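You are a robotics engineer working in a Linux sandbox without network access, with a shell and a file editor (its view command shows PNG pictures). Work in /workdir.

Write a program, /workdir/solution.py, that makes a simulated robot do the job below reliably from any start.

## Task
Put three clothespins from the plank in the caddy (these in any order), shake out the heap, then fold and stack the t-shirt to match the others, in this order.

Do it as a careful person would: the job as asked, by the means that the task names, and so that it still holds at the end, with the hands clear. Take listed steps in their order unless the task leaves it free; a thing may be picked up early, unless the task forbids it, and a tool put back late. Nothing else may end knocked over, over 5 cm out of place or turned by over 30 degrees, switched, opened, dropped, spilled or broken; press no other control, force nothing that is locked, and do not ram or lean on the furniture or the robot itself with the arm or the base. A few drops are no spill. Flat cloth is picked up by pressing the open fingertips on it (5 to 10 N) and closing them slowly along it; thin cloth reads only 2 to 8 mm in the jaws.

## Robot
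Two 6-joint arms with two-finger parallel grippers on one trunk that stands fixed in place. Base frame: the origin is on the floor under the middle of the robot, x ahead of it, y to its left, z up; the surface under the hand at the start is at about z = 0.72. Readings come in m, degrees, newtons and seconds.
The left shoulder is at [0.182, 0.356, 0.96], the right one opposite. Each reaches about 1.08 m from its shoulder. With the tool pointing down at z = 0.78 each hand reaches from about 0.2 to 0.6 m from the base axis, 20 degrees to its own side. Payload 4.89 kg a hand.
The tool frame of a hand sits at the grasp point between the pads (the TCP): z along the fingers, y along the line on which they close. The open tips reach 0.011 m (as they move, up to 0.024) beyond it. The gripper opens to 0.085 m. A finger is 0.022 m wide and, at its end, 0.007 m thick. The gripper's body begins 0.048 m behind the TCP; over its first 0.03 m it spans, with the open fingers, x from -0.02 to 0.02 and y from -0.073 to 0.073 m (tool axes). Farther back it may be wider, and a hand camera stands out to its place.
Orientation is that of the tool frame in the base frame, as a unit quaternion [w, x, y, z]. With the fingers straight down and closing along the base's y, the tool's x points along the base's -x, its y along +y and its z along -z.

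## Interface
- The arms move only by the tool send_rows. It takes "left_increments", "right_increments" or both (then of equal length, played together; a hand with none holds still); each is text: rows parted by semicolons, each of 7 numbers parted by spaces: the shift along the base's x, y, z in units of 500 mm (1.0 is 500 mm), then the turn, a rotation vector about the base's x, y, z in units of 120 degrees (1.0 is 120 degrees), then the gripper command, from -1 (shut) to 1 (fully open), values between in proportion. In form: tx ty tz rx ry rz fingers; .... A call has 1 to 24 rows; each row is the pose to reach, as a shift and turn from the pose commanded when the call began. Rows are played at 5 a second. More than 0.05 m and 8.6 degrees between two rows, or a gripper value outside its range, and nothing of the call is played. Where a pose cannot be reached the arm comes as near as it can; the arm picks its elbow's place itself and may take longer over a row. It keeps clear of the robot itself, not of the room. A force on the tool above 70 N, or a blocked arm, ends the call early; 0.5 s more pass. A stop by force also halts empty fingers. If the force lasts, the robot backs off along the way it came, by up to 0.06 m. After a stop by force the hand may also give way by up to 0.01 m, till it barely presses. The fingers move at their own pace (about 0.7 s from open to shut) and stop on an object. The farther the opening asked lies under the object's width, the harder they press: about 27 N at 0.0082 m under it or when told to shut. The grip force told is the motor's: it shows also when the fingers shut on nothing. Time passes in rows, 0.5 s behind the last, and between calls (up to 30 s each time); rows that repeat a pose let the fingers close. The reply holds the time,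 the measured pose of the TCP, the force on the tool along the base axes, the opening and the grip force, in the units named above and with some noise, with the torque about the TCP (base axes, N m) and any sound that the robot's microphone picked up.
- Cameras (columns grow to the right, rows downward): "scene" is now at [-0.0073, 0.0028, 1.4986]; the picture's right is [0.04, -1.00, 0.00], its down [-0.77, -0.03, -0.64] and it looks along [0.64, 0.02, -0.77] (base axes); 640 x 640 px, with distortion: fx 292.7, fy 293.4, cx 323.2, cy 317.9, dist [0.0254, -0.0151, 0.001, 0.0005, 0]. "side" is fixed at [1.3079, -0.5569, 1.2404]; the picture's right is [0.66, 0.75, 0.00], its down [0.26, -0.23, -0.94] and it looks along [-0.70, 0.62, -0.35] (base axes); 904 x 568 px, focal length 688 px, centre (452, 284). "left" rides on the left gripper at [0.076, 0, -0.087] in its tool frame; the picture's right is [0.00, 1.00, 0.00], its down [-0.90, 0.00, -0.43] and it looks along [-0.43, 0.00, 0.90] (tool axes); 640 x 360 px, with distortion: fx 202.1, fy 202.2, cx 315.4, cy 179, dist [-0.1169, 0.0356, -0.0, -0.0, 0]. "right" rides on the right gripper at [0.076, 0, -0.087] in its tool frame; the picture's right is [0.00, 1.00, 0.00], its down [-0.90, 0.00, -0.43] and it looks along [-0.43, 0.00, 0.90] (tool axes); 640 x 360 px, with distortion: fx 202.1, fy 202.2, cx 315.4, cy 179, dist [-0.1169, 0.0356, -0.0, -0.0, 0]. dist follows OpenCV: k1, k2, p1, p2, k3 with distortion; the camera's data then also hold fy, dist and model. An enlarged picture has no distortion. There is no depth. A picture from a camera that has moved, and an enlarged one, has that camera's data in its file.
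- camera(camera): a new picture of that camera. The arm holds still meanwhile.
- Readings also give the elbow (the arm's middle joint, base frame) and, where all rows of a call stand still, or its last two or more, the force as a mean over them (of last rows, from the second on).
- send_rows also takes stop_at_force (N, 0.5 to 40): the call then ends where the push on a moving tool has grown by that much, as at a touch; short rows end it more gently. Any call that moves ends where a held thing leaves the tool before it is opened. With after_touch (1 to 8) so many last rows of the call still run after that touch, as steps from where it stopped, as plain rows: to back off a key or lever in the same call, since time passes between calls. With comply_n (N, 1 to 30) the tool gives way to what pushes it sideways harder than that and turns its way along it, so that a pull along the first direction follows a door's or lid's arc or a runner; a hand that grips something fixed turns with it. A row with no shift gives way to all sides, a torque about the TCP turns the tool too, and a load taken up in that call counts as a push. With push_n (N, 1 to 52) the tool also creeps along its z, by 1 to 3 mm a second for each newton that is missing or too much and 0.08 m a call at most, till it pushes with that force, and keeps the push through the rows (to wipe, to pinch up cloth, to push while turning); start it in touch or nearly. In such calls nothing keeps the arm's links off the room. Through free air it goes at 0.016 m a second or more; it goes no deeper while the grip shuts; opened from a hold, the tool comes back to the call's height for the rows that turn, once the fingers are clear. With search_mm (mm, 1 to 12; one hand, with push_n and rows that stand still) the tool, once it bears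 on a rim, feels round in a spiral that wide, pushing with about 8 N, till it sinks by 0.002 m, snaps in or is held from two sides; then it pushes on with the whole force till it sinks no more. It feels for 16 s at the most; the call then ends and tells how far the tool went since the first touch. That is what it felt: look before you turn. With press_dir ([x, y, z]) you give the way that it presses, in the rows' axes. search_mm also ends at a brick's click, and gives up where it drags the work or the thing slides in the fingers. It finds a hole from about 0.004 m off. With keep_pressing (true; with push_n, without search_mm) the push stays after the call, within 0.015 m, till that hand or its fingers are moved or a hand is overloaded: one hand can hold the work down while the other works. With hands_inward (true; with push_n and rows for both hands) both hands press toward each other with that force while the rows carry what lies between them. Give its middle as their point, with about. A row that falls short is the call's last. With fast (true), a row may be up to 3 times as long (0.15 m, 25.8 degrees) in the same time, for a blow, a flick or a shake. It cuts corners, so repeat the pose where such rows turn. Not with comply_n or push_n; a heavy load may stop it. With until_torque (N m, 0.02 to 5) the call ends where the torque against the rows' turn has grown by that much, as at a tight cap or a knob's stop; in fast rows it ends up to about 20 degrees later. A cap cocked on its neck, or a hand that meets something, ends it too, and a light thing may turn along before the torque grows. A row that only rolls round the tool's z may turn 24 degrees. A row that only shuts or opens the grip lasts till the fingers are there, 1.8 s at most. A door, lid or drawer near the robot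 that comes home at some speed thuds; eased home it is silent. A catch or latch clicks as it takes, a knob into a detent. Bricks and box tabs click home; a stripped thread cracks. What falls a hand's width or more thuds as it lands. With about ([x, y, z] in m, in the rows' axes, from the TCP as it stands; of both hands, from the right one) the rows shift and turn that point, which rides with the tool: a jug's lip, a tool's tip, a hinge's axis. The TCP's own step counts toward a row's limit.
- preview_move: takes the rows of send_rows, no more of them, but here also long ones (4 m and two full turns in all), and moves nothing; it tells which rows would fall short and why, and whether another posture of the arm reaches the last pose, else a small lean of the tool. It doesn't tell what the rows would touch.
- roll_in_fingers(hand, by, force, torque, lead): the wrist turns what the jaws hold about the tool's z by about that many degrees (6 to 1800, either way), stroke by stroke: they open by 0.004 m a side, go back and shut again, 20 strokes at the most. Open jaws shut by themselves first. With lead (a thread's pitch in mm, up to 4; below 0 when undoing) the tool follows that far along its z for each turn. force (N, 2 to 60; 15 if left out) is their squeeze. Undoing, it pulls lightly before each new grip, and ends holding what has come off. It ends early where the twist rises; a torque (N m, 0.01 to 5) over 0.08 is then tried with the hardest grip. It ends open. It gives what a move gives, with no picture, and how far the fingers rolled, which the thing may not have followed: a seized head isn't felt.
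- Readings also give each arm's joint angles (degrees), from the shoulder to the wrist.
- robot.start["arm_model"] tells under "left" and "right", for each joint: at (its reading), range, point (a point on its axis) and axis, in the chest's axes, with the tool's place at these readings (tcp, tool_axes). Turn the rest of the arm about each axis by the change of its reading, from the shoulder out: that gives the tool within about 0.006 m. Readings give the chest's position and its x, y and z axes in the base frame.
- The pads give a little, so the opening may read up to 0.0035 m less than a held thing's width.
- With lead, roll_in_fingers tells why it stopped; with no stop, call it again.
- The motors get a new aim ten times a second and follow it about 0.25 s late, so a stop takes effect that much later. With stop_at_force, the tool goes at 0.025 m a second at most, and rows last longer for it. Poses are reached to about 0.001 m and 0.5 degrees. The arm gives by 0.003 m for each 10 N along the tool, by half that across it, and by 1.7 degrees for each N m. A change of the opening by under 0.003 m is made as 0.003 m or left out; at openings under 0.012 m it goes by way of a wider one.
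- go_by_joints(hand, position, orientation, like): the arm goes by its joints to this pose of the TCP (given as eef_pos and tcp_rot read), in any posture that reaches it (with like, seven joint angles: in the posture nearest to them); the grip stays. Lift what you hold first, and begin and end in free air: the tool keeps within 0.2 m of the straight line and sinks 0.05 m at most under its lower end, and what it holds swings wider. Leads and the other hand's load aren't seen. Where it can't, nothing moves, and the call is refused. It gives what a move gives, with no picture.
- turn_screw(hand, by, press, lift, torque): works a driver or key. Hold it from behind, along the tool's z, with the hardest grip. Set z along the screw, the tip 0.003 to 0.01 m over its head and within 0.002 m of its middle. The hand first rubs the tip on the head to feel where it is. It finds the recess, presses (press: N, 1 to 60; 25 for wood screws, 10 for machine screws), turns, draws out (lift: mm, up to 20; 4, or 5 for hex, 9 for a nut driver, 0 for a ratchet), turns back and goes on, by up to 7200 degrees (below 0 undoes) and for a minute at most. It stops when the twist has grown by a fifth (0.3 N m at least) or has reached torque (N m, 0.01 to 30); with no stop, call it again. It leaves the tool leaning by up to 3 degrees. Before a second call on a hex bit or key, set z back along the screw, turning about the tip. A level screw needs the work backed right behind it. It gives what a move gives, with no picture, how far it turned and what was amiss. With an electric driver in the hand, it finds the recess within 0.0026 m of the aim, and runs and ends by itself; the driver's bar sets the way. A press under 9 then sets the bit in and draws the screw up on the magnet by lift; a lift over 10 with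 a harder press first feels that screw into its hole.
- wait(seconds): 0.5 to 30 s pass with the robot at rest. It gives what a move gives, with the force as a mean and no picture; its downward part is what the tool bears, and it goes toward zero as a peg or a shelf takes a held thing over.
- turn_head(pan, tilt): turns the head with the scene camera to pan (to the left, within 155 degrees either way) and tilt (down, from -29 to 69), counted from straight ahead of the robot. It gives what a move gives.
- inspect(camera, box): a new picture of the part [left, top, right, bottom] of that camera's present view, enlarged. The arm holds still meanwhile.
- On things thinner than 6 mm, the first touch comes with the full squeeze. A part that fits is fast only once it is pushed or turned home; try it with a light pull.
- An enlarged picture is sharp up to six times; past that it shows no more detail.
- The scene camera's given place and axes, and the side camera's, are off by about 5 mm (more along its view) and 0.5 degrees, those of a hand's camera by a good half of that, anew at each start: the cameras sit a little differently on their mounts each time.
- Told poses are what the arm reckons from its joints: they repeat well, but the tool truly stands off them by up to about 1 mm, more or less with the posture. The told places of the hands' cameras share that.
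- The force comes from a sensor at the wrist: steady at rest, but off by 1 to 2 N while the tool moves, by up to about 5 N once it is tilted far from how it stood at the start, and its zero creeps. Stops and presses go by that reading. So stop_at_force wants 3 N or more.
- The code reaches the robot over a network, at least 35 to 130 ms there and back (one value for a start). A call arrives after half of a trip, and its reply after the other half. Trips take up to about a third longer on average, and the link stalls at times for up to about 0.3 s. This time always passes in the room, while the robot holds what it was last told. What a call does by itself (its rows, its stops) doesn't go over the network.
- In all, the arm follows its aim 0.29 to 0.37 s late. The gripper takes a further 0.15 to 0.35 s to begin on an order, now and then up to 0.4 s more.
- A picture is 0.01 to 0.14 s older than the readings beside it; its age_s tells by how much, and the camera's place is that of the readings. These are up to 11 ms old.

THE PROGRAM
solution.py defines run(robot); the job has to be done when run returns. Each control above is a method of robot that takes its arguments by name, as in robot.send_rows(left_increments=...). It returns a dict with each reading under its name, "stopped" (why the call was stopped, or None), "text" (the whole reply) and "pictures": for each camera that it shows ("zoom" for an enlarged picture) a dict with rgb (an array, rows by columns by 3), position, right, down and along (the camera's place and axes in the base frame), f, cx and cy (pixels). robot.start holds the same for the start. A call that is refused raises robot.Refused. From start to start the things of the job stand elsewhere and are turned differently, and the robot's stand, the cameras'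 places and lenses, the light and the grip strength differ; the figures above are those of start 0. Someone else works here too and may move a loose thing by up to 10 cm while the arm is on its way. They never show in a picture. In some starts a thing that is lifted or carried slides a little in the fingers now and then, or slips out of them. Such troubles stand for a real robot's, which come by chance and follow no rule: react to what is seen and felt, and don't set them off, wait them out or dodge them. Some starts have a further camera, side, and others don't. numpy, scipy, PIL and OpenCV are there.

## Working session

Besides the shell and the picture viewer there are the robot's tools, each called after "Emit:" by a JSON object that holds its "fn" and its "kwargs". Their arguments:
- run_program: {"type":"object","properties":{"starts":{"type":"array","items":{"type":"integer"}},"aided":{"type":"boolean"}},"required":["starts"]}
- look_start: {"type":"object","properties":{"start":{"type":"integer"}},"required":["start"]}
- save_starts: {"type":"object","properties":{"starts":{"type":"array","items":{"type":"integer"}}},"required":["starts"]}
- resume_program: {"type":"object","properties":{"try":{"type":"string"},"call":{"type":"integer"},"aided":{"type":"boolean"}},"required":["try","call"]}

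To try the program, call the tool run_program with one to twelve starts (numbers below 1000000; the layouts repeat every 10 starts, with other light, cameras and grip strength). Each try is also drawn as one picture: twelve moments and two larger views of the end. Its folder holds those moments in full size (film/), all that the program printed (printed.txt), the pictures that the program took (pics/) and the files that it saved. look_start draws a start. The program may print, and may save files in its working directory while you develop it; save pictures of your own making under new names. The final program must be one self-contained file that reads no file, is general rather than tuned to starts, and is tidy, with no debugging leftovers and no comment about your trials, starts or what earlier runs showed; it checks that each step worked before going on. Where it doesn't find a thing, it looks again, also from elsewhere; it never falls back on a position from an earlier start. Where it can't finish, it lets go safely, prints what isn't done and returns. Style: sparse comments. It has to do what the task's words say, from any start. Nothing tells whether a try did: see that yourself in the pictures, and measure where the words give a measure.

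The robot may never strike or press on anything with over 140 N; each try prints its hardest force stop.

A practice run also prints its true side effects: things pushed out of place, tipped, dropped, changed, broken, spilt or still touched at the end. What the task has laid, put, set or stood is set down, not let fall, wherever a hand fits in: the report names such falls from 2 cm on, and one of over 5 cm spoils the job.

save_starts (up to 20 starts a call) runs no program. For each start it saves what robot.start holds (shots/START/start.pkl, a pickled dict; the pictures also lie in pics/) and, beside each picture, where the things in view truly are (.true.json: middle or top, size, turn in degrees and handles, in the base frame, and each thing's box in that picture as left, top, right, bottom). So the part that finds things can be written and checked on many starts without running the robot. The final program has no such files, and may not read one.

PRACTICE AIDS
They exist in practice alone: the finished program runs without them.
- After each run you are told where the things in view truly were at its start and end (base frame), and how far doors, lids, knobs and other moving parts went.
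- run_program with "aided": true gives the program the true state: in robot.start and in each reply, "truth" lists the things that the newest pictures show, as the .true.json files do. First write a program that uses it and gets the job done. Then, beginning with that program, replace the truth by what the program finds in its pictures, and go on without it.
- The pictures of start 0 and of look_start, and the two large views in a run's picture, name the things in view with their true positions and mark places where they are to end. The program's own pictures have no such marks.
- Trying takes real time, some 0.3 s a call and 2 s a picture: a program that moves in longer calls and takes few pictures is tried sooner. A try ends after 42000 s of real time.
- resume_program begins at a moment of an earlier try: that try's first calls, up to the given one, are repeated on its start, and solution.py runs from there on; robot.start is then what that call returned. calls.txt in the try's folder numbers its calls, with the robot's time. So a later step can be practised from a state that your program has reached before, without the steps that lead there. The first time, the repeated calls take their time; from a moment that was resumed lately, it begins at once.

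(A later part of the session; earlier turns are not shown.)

View /workdir/v/m.jpg

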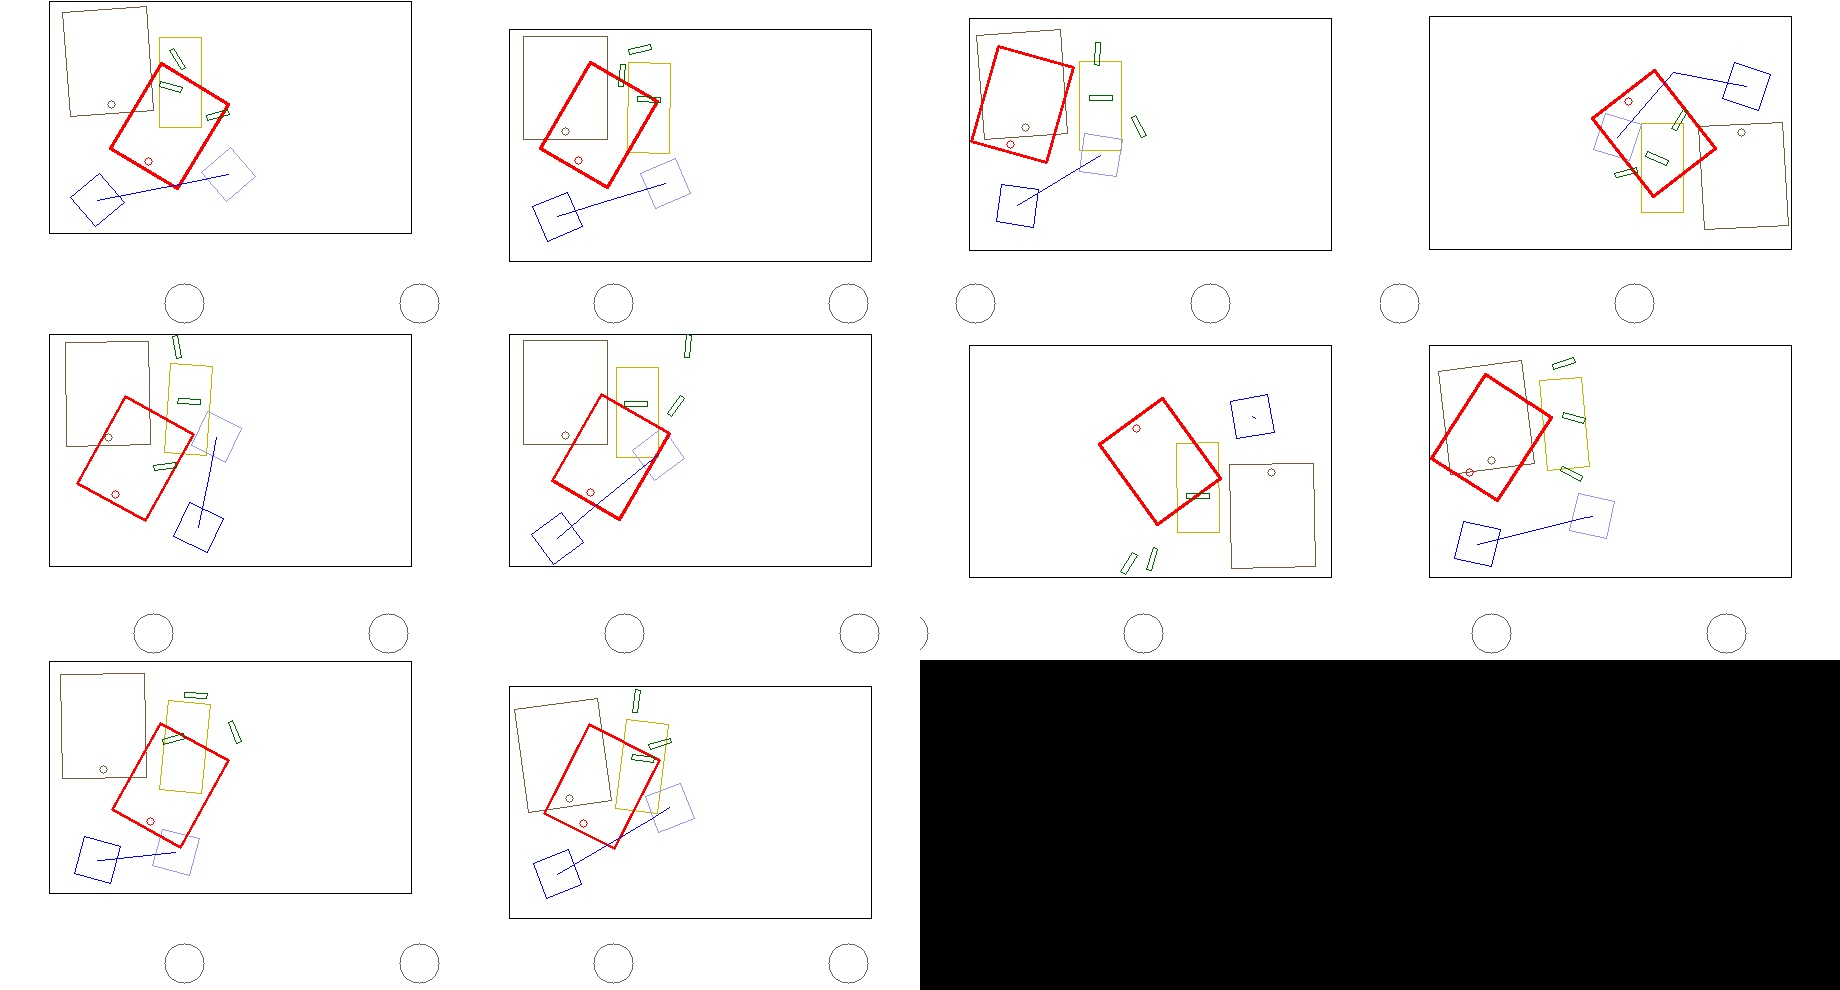

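```bash
cd /workdir; ls; wc -l src/*.py old/src1/*.py; cat src/a_rig.py
```

```text
__pycache__
ld.py
lib.py
mk.sh
mock.py
mock2.py
mont.py
old
oldbase.py
orth.py
pics
runs
shots
solution.py
src
start0
v
   263 src/a_rig.py
   161 src/b_see.py
   108 src/c_scene.py
   233 src/d_pins.py
   121 src/e_pile.py
    76 src/x_debug.py
   196 old/src1/a_rig.py
   161 old/src1/b_see.py
   415 old/src1/d_shirt.py
   102 old/src1/e_fold.py
    76 old/src1/x_debug.py
    74 old/src1/z_exp10.py
    35 old/src1/z_exp4.py
    27 old/src1/z_exp5.py
    17 old/src1/z_exp6.py
    44 old/src1/z_exp7.py
    16 old/src1/z_exp8.py
    27 old/src1/z_exp9.py
  2152 total
"""Clothespins into the caddy; then the t-shirt is shaken out, folded and put on its pile."""
import itertools

import cv2
import numpy as np
from scipy.spatial.transform import Rotation

HANDS = ('left', 'right')
SIDE = {'left': 1, 'right': -1}
OTHER = {'left': 'right', 'right': 'left'}
AXIS = {hand: np.array([0.06, 0.42 * SIDE[hand]]) for hand in HANDS}
SHOULDER_Z, TABLE_Z = 0.96, 0.72
TIP, OPEN = 0.024, 0.085
UP = np.array([0.0, 0.0, 1.0])
DOWN = Rotation.from_matrix(np.diag([-1.0, 1.0, -1.0]))
TRAVEL, CARRY, LAY, FINE = 0.125, 0.085, 0.05, 0.025


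class Trouble(Exception):
    """A step did not work."""


def norm(v):
    return np.linalg.norm(v, axis=-1)


def dot(a, b):
    return (a * b).sum(-1)


def over(value):
    return np.maximum(value, 0)


def unit(v):
    return v / np.maximum(norm(v), 1e-9)[..., None]


def heading(v):
    return np.degrees(np.arctan2(v[..., 1], v[..., 0]))


def toward(degrees):
    return np.stack([np.cos(np.radians(degrees)), np.sin(np.radians(degrees))], -1)


def sine(degrees):
    return np.sin(np.radians(degrees))


def left_of(v):
    return np.stack([-v[..., 1], v[..., 0]], -1)


def wrap(degrees, period=360):
    return (degrees + period / 2) % period - period / 2


def at_height(xy, z):
    return np.concatenate([xy, np.broadcast_to(z, xy.shape[:-1])[..., None]], -1)


def combinations(*values):
    return [a.ravel().astype(float) for a in np.meshgrid(*values, indexing='ij')]


def to(xy=(None, None), z=None, yaw=None, tilt=(None, None), gap=None):
    """Poses of the shut fingertips; tilt is the way they point, in degrees. What is left out stays."""
    xy, tilt = np.array(xy, float), np.array(tilt, float)
    parts = xy[..., 0], xy[..., 1], z, yaw, tilt[..., 0], tilt[..., 1], gap
    return np.stack(np.broadcast_arrays(*(np.array(part, float) for part in parts)), -1)


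def finger_axis(tilt):
    angle = np.radians(norm(tilt))[..., None]
    return np.concatenate([unit(tilt) * np.sin(angle), -np.cos(angle)], -1)


def rotation(pose):
    lean = Rotation.from_rotvec([pose[5], -pose[4], 0], degrees=True)
    return lean * Rotation.from_euler('z', pose[3], degrees=True) * DOWN


def tcp(pose):
    return pose[:3] - TIP * finger_axis(pose[4:6])


def reach(hand, xy):
    return norm(xy - AXIS[hand])


def natural_yaw(hand, yaw, xy):
    """The same yaw, counted the way that the wrist turns to it."""
    radial = heading(xy - AXIS[hand]) + 9 * SIDE[hand]
    return radial + wrap(yaw - radial)


def arm_plane(hand, xy):
    aside = np.degrees(np.arcsin(0.134 / np.maximum(reach(hand, xy), 0.135)))
    return toward(heading(xy - AXIS[hand]) + SIDE[hand] * aside)


def wrist_of(hand, tip, tilt):
    """The last two joints, the arm's plane, and the span from shoulder to wrist, which may be 0.13 to 0.817 m."""
    axis = finger_axis(tilt)
    flange = tip - (0.242 + TIP) * axis
    ahead = arm_plane(hand, flange[..., :2])
    wrist = flange - 0.1 * unit(np.cross(axis, at_height(left_of(ahead), 0)))
    out = dot(wrist[..., :2] - AXIS[hand], ahead)
    return flange, wrist, ahead, np.hypot(out, wrist[..., 2] - SHOULDER_Z) * np.sign(out + 0.05)


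def strain(hand, tip, tilt):
    span = wrist_of(hand, tip, tilt)[3]
    return 1500 * over(span - 0.79) + 20000 * over(span - 0.811) + 6000 * over(0.17 - span)


def within_reach(hand, poses, step=1.0):
    """Tilts each pose outward or inward as far as the arm needs to get there."""
    extra = np.arange(-45.0, 140, step)
    tilts = poses[:, None, 4:6] + extra[:, None] * arm_plane(hand, poses[:, None, :2])
    best = (np.abs(extra) + strain(hand, poses[:, None, :3], tilts)).argmin(1)
    poses = poses.copy()
    poses[:, 4:6] = tilts[np.arange(len(poses)), best]
    return poses


def skeleton(hand, poses):
    """Balls (x, y, z, radius) that cover the arm down to the fingers, and the last joint's angle."""
    tip, axis = poses[..., :3], finger_axis(poses[..., 4:6])
    flange, wrist, ahead, span = wrist_of(hand, tip, poses[..., 4:6])
    level = at_height(toward(poses[..., 3]), 0)
    front = level - (dot(level, axis) / (1 - axis[..., 2]))[..., None] * (axis - UP)
    side = np.cross(front, axis)
    shoulder = at_height(AXIS[hand], SHOULDER_Z) + 0 * tip
    span = np.clip(span, 0.1, 0.816)
    rise = np.arcsin(np.clip((wrist[..., 2] - SHOULDER_Z) / span, -1, 1)) + np.arccos((0.027 + span ** 2) / (0.85 * span))
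    elbow = shoulder + 0.425 * at_height(ahead * np.cos(rise)[..., None], np.sin(rise))
    offset = -0.134 * SIDE[hand] * at_height(left_of(ahead), 0)
    palm, camera = tip - 0.085 * axis, tip - 0.111 * axis - 0.076 * front
    links = [(shoulder - 0.2 * UP, shoulder, 0.08, 3), (shoulder + offset, elbow + offset, 0.065, 6), (elbow, wrist - offset, 0.055, 6),
             (wrist - offset / 2, wrist, 0.05, 2), (flange, tip - 0.125 * axis, 0.045, 4),
             (palm - 0.045 * side, palm + 0.045 * side, 0.022, 4), (camera, camera, 0.028, 1)]
    balls = [at_height(a + share * (b - a), radius) for a, b, radius, count in links for share in np.linspace(0, 1, count)]
    last = unit(flange - wrist)
    twist = np.degrees(np.arctan2(dot(np.cross(front, last), axis), dot(last, front)))
    wanted = poses[..., 3] - heading(ahead)
    return np.stack(balls, -2), wanted + wrap(twist - wanted)


def apart(a, b):
    """Least gap between two sets of balls."""
    return (norm(a[..., :, None, :3] - b[..., None, :, :3]) - a[..., :, None, 3] - b[..., None, :, 3]).min((-1, -2))


class Rig:
    """Both arms, moved along straight legs between poses."""

    def __init__(self, robot):
        self.robot, self.read = robot, robot.start
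        self.sent = {hand: self.measured(hand) for hand in HANDS}
        self.pose = {hand: pose.copy() for hand, pose in self.sent.items()}
        self.unsure = set()

    def measured(self, hand):
        w, x, y, z = self.read[hand + '_tcp_rot']
        turn = Rotation.from_quat([x, y, z, w])
        axis = turn.apply(UP)
        tip = np.array(self.read[hand + '_eef_pos']) + TIP * axis
        tilt = unit(axis[:2]) * np.degrees(np.arccos(np.clip(-axis[2], -1, 1)))
        yaw = (Rotation.from_rotvec([tilt[1], -tilt[0], 0], degrees=True).inv() * turn * DOWN).as_rotvec(degrees=True)[2]
        gap = 0 if self.read[hand + '_gripper_force'] > 1.5 else self.gap(hand)
        return to(tip[:2], tip[2], natural_yaw(hand, yaw, tip[:2]), tilt, gap)

    def gap(self, hand):
        return self.read[hand + '_finger_gap']

    def force(self, hand):
        return np.array(self.read[hand + '_force'], float)

    def holds(self, hand):
        return self.pose[hand][6] == 0 and self.gap(hand) > 0.0012

    def picture(self, camera, box=None):
        if box:
            return self.robot.inspect(camera=camera, box=box)['pictures']['zoom']
        return self.robot.camera(camera=camera)['pictures'][camera]

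    def rows(self, legs, scale):
        """Each leg gives poses by hand, and may give its 'pace' (m a row) or its least number of 'rows'."""
        now, last, rows = dict(self.pose), dict(self.sent), []
        for leg in legs:
            aim = {h: np.where(np.isnan(leg[h]), now[h], leg[h]) if h in leg else now[h] for h in HANDS}
            count = leg.get('rows', 1)
            for h in HANDS:
                change = aim[h] - now[h]
                count = max(count, norm(change[:3]) / leg.get('pace', TRAVEL), (abs(change[3]) + norm(change[4:6])) / 22)
            share = np.linspace(0, 1, int(np.ceil(count - 1e-6)) + 1)[1:, None]
            path = {h: within_reach(h, now[h] + share * (aim[h] - now[h])) if h in leg
                    else np.tile(last[h], (len(share), 1)) for h in HANDS}
            for i in range(len(share)):
                size = max(max((rotation(path[h][i]) * rotation(last[h]).inv()).magnitude() / 0.135,
                               norm(tcp(path[h][i]) - tcp(last[h])) / 0.046) for h in HANDS)
                parts = max(int(np.ceil(size / scale)), 1)
                for part in range(1, parts + 1):
                    between = {h: last[h] + part / parts * (path[h][i] - last[h]) for h in HANDS}
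                    rows.append({h: np.append(between[h][:6], aim[h][6]) for h in HANDS})
                last = rows[-1]
            now = aim
        return rows, now

    def move(self, *legs, touch=None, press=None):
        """Plays the legs, pressing with a force or until a touch (N); tells whether it touched."""
        hands = [h for h in HANDS if any(h in leg for leg in legs)]
        options = {'stop_at_force': touch} if touch else {'push_n': press} if press else {'fast': True}
        rows, self.pose = self.rows(legs, 3 if 'fast' in options else 1)
        planned = dict(self.sent)
        for first in range(0, len(rows), 24):
            batch = rows[first:first + 24]
            start = planned if press else self.sent
            text = {h + '_increments': '; '.join(self.row_text(start[h], row[h]) for row in batch) for h in hands}
            self.read = self.robot.send_rows(**text, **options)
            planned, stopped = batch[-1], self.read['stopped']
            for h in hands:
                self.keep_track(h, planned[h], bool(stopped or press))
            if stopped:
                if touch and 'left the tool' not in stopped:
                    return True
                raise Trouble(stopped)
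        return False

    def keep_track(self, hand, aim, astray):
        """Rows count from the pose last commanded, which after a stop or a press has to be read off."""
        found = self.measured(hand)
        found[3], found[6] = aim[3] + wrap(found[3] - aim[3]), aim[6]
        free = hand in self.unsure and norm(self.force(hand)) < 3
        self.sent[hand] = found if astray or free or norm(found[:3] - aim[:3]) > 0.02 else aim
        if astray:
            self.pose[hand] = found.copy()
            self.unsure.add(hand)
        elif free:
            self.unsure.discard(hand)

    @staticmethod
    def row_text(start, pose):
        turn = (rotation(pose) * rotation(start).inv()).as_rotvec(degrees=True)
        values = [*(tcp(pose) - tcp(start)) / 0.5, *turn / 120, np.clip(2 * pose[6] / OPEN - 1, -1, 1)]
        return ' '.join('%.5f' % value for value in values)

    def nearest_yaw(self, hand, yaw, xy, period=180):
        """Of the yaws that are alike, the one that is quickest to turn to and that the wrist allows at xy."""
        options = wrap(yaw, period) + np.arange(-360, 361, period)
        twist = np.abs(options - heading(arm_plane(hand, xy)))
        return options[(np.abs(options - self.pose[hand][3]) + 20 * over(twist - 115)).argmin()]

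    def travel(self, hand, pose, clear=TABLE_Z + 0.12):
        """Legs that go up, across and down to a pose."""
        now, high = self.pose[hand], pose.copy()
        high[2] = max(pose[2], clear)
        legs = [{hand: to(z=clear), 'pace': LAY}] if now[2] < clear - 0.01 else []
        return legs + [{hand: high}] + ([{hand: pose, 'pace': LAY}] if pose[2] < clear else [])
```

```bash
cd /workdir; cat src/b_see.py src/c_scene.py
```

```text
def project(picture, points):
    offset = points - np.array(picture['position'])
    depth = np.maximum(offset @ np.array(picture['along']), 1e-3)
    x, y = offset @ np.array(picture['right']) / depth, offset @ np.array(picture['down']) / depth
    if picture.get('dist') is not None:
        k1, k2, p1, p2, k3 = picture['dist']
        r2 = np.minimum(x * x + y * y, 6)
        scale = 1 + r2 * (k1 + r2 * (k2 + r2 * k3))
        x, y = x * scale + 2 * p1 * x * y + p2 * (r2 + 2 * x * x), y * scale + p1 * (r2 + 2 * y * y) + 2 * p2 * x * y
    return np.stack([picture['f'] * x + picture['cx'], picture.get('fy', picture['f']) * y + picture['cy']], -1)


def ratio(colours, a, b):
    return np.log((colours[..., a] + 4) / (colours[..., b] + 4))


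def disc(size):
    return cv2.getStructuringElement(cv2.MORPH_ELLIPSE, (size | 1, size | 1))


def morph(mask, operation, size):
    return cv2.morphologyEx(mask.astype(np.uint8), operation, disc(int(size))) > 0


def blobs(mask, least):
    """Connected parts of at least so many cells, the largest first."""
    count, labels, stats, _ = cv2.connectedComponentsWithStats(mask.astype(np.uint8))
    order = sorted(range(1, count), key=lambda i: -stats[i, cv2.CC_STAT_AREA])
    return [labels == i for i in order if stats[i, cv2.CC_STAT_AREA] >= least]


class Box:
    """A rectangle on the table, or an array of them."""

    def __init__(self, centre, yaw, length=0.0, width=0.0):
        self.centre, self.yaw, self.length, self.width = np.array(centre, float), yaw, length, width
        self.along = toward(yaw)
        self.across = left_of(self.along)

    def local(self, points):
        offset = points - self.centre
        return np.stack([dot(offset, self.along), dot(offset, self.across)], -1)

    def at(self, ahead, aside=0.0):
        return self.centre + np.asarray(ahead)[..., None] * self.along + np.asarray(aside)[..., None] * self.across

    def distance(self, points):
        """Below zero inside."""
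        beyond = np.abs(self.local(points)) - [self.length / 2, self.width / 2]
        return norm(over(beyond)) + np.minimum(beyond.max(-1), 0)

    def rim(self, count=2):
        """Points round the outline, so many to a side."""
        steps = np.linspace(-1, 1, count)
        return np.array([self.at(a * self.length / 2, b * self.width / 2)
                         for a in steps for b in steps if max(abs(a), abs(b)) == 1])


class Grid:
    """Cells over a box, for looking at pictures from straight above."""

    def __init__(self, box, cell, margin=0.0):
        self.cell, self.yaw = cell, box.yaw
        ahead, aside = (np.arange(-size / 2 - margin, size / 2 + margin, cell) for size in (box.length, box.width))
        self.xy = box.at(ahead[:, None], aside[None, :])

    def warp(self, picture, z):
        """The picture's colours on the cells at this height; black outside it."""
        pixels = np.clip(project(picture, at_height(self.xy, z)), -9, 9999).astype(np.float32)
        return cv2.remap(picture['rgb'], pixels[..., 0], pixels[..., 1], cv2.INTER_LINEAR).astype(np.float32)

    def match(self, layers, yaws, bias=0.0):
        """Best place and yaw for (image, template) layers, and its score."""
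        best = (-np.inf, None)
        for yaw in yaws:
            response = bias
            for image, template in layers:
                size = len(template)
                turn = cv2.getRotationMatrix2D((size // 2, size // 2), float(yaw - self.yaw), 1)
                kernel = cv2.warpAffine(template, turn, (size, size))
                response = response + cv2.filter2D(image.astype(np.float32), -1, kernel, borderType=cv2.BORDER_CONSTANT)
            cell = np.unravel_index(response.argmax(), response.shape)
            if response[cell] > best[0]:
                best = (response[cell], Box(self.xy[cell], float(yaw)))
        return best[1], best[0]


def mirrored(half):
    return np.array(half + [(ahead, -aside) for ahead, aside in half[::-1]])


def rectangle(length, width):
    return mirrored([(-length / 2, width / 2), (length / 2, width / 2)])


def inward(polygon, points):
    """How far points lie inside a polygon; below zero outside."""
    sides, offsets = np.roll(polygon, -1, 0) - polygon, points[..., None, :] - polygon
    share = np.clip(dot(offsets, sides) / dot(sides, sides), 0, 1)
    winding = wrap(np.roll(heading(offsets), 1, -1) - heading(offsets)).sum(-1)
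    return norm(offsets - share[..., None] * sides).min(-1) * np.where(np.abs(winding) > 180, 1, -1)


def square_cells(radius, cell):
    steps = np.arange(-int(radius / cell), int(radius / cell) + 1) * cell
    return np.stack(np.meshgrid(steps, steps, indexing='ij'), -1)


def contrast(inside, outside):
    return (inside / inside.sum() - outside / outside.sum()).astype(np.float32)


def edge_template(polygon, cell, band):
    """Weighs a band inside the polygon's edge against one outside it."""
    depth = inward(polygon, square_cells(norm(polygon).max() + band + cell, cell))
    weight = np.clip(depth / cell, -1, 1) * over(1 - np.abs(depth) / band)
    return contrast(over(weight), over(-weight))


def find_shape(feature, polygon, area, yaws, band=0.03, cell=0.002):
    """Fits a polygon to where feature(grid) is high, with its middle in the area; gives its frame and score."""
    radius, step = norm(polygon).max() + band, yaws[1] - yaws[0]
    for size in (band / 4, cell):
        grid = Grid(area, size, radius)
        found, score = grid.match([(feature(grid), edge_template(polygon, size, band))], yaws, -9.0 * (area.distance(grid.xy) > size))
        area, yaws = Box(found.centre, 0.0, band, band), found.yaw + step * np.linspace(-0.75, 0.75, 13)
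    found.length, found.width = np.ptp(polygon, axis=0)
    return found, score


def redness(colours):
    """1 on the shirts' cloth, 0 on wood, a half where nothing is seen."""
    red, lit = ratio(colours, 0, 1), colours[..., 0] > 45
    wood = np.percentile(red[lit], 20) if lit.any() else 0
    return np.where(lit, np.clip((red - wood - 0.19) / 0.2, 0, 1), 0.5)


def blueness(colours):
    return np.clip((ratio(colours, 2, 0) - 0.1) / 0.25, 0, 1)


def yellowness(colours):
    """High on the plank's wood, low on the table's, a half on anything else."""
    yellow = ratio(colours, 1, 2)
    wood = (redness(colours) < 0.4) & (blueness(colours) == 0)
    table = np.median(yellow[wood]) if wood.any() else 0
    return np.where(wood, np.clip((yellow - table) / 0.15, 0, 1), 0.5)


def tableness(colours):
    """High where it looks as in the grid's middle, or is a shirt; not a number where nothing is seen."""
    seen = morph(colours.sum(-1) > 0, cv2.MORPH_ERODE, 3)
    smooth = cv2.medianBlur(colours, 3)
    looks = np.dstack([np.log(smooth[..., 0] + 10) / 0.6, ratio(smooth, 0, 2) / 0.25])
    rows, columns = seen.shape
    middle = np.s_[rows // 3:2 * rows // 3, columns // 3:2 * columns // 3]
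    wood = np.median(looks[middle][seen[middle]], 0) if seen[middle].any() else 0
    shirts = morph(morph(redness(colours) > 0.6, cv2.MORPH_OPEN, rows // 30), cv2.MORPH_DILATE, rows // 40)
    return np.where(seen, np.maximum(over(1 - norm(looks - wood)), 0.6 * shirts), np.nan)


TABLE = rectangle(0.83, 1.29)
PLANK, PLANK_Z = rectangle(0.32, 0.15), TABLE_Z + 0.014
PIN, PIN_HEIGHT = rectangle(0.08, 0.018), 0.016
CADDY, CADDY_Z = rectangle(0.135, 0.135), TABLE_Z + 0.045
PILE = mirrored([(-0.166, 0.04), (-0.178, 0.07), (-0.158, 0.095), (-0.146, 0.139), (0.176, 0.137)])
PILE_Z = TABLE_Z + 0.053
CLEAR_VIEW = [130, 0, 510, 212]


def seen_in(pictures, feature, z):
    return lambda grid: np.median([feature(grid.warp(picture, z)) for picture in pictures], 0)


def around(xy, size):
    return Box(xy, 0.0, 2 * size, 2 * size)


def find_table(pictures):
    def feature(grid):
        views = np.array([tableness(grid.warp(picture, TABLE_Z)) for picture in pictures])
        return np.nansum(views, 0) / np.maximum(np.isfinite(views).sum(0), 1)

    return find_shape(feature, TABLE, Box((0.68, 0), 0.0, 0.4, 1.2), np.arange(-8, 9, 2.0), 0.08, 0.005)


def find_pile(pictures, area, yaws=np.arange(-180, 180, 6.0), z=PILE_Z - 0.012):
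    """The pile's frame points from the collar to the fold."""
    return find_shape(seen_in(pictures, redness, z), PILE, area, yaws)


def find_plank(pictures, area):
    return find_shape(seen_in(pictures, yellowness, PLANK_Z), PLANK, area, np.arange(-90, 90, 6.0))


def find_caddy(pictures, area):
    return find_shape(seen_in(pictures, blueness, CADDY_Z), CADDY, area, np.arange(0, 90, 8.0), 0.02, 0.0015)


class Scene:
    """Where things are. The inner hand works at the pile's end of the table, the outer one at the heap's."""

    def __init__(self, rig):
        self.rig = rig
        for x, y, z in ((0.42, 0.3, 1.38), (0.5, 0.2, 1.3), (0.4, 0.45, 1.3)):
            rig.move({hand: to((x, y * SIDE[hand]), z, 0, (0, 0), OPEN) for hand in HANDS})
            pictures = [rig.picture(camera) for camera in (*HANDS, 'scene')]
            self.table, score = find_table(pictures)
            found = [find(pictures, self.table) for find in (find_pile, find_plank, find_caddy)]
            if min(score, *(score for _, score in found)) > 0.25:
                break
        else:
            raise Trouble('the table, pile, plank and caddy are not all in sight')
        self.pile, self.plank, self.caddy = (box for box, _ in found)
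        self.inner = 'left' if self.pile.centre[1] > self.table.centre[1] else 'right'
        self.outer, self.side = OTHER[self.inner], -SIDE[self.inner]
        self.near = self.table.centre[0] - self.table.length / 2
        self.end = self.table.centre[1] + self.side * self.table.width / 2
        self.bench = Box(self.table.at(0, -self.side * (self.table.width / 2 + 0.53)), self.table.yaw, 2.0, 1.0)
        self.board = self.pile
        rig.move({self.outer: self.rest(self.outer)})
        self.see_pile(np.arange(-180, 180, 6.0))
        self.board = Box(self.pile.at(-0.008), self.pile.yaw, 0.37, 0.3)

    def rest(self, hand):
        return to((0.45, 0.55 * SIDE[hand]), 1.25, 0, (0, 0), OPEN)

    def hover(self, hand, xy, height, yaw=None, gap=OPEN):
        """A pose from which the hand's camera has xy in the clear middle of its view."""
        yaw = heading(xy - AXIS[hand]) if yaw is None else yaw
        spot = xy + (0.05 - 0.1 * height) * toward(yaw)
        spot = AXIS[hand] + unit(spot - AXIS[hand]) * np.clip(reach(hand, spot), 0.3, 0.98)
        return to(spot, TABLE_Z + height, yaw, (0, 0), gap)

    def look(self, hand, xy, height, yaw=None, gap=OPEN, box=None):
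        self.rig.move(*self.rig.travel(hand, self.hover(hand, xy, height, yaw, gap)))
        return self.rig.picture(hand, box)

    def locate(self, name, find, height, least, **view):
        """Looks down on a thing; where it is not right below, looks from higher up and then again from close."""
        xy, up = getattr(self, name).centre, 0
        for attempt in range(5):
            picture = self.look(self.inner, xy, height + up, **view)
            box, score = find([picture], around(xy, 0.13 + up))
            if score > least and not up and norm(box.centre - xy) < 0.04:
                setattr(self, name, box)
                return box
            up = 0 if score > 0.6 * least and (up or score > least) else 0.12 + 0.04 * attempt
            xy = xy if up else box.centre
        raise Trouble('the %s is not in sight' % name)

    def see_pile(self, turns=np.arange(-36, 37, 6.0), z=PILE_Z - 0.012):
        yaw = self.pile.yaw
        return self.locate('pile', lambda pictures, area: find_pile(pictures, area, yaw + turns, z), 0.44, 0.5)

    def see_caddy(self, **view):
        return self.locate('caddy', find_caddy, 0.2, 0.5, **view)

    def clash(self, hand, poses, **heights):
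        """Cost of poses for the arm's reach, its wrist's turn and its nearness to things."""
        balls, twist = skeleton(hand, poses)
        balls, gaps = balls[..., 9:, :], []
        tops = {'table': TABLE_Z, 'plank': PLANK_Z, 'pile': PILE_Z, 'caddy': CADDY_Z, 'bench': 1.02} | heights
        for name, top in tops.items():
            gaps.append(np.hypot(over(getattr(self, name).distance(balls[..., :2])), over(balls[..., 2] - top)) - balls[..., 3])
        return (strain(hand, poses[..., :3], poses[..., 4:6]) + 10 * over(np.abs(twist) - 160) + 0.03 * np.abs(twist)
                + 4000 * over(0.012 - np.min(gaps, (0, -1))) + 3000 * over(0.28 - reach(hand, poses[..., :2])))
```

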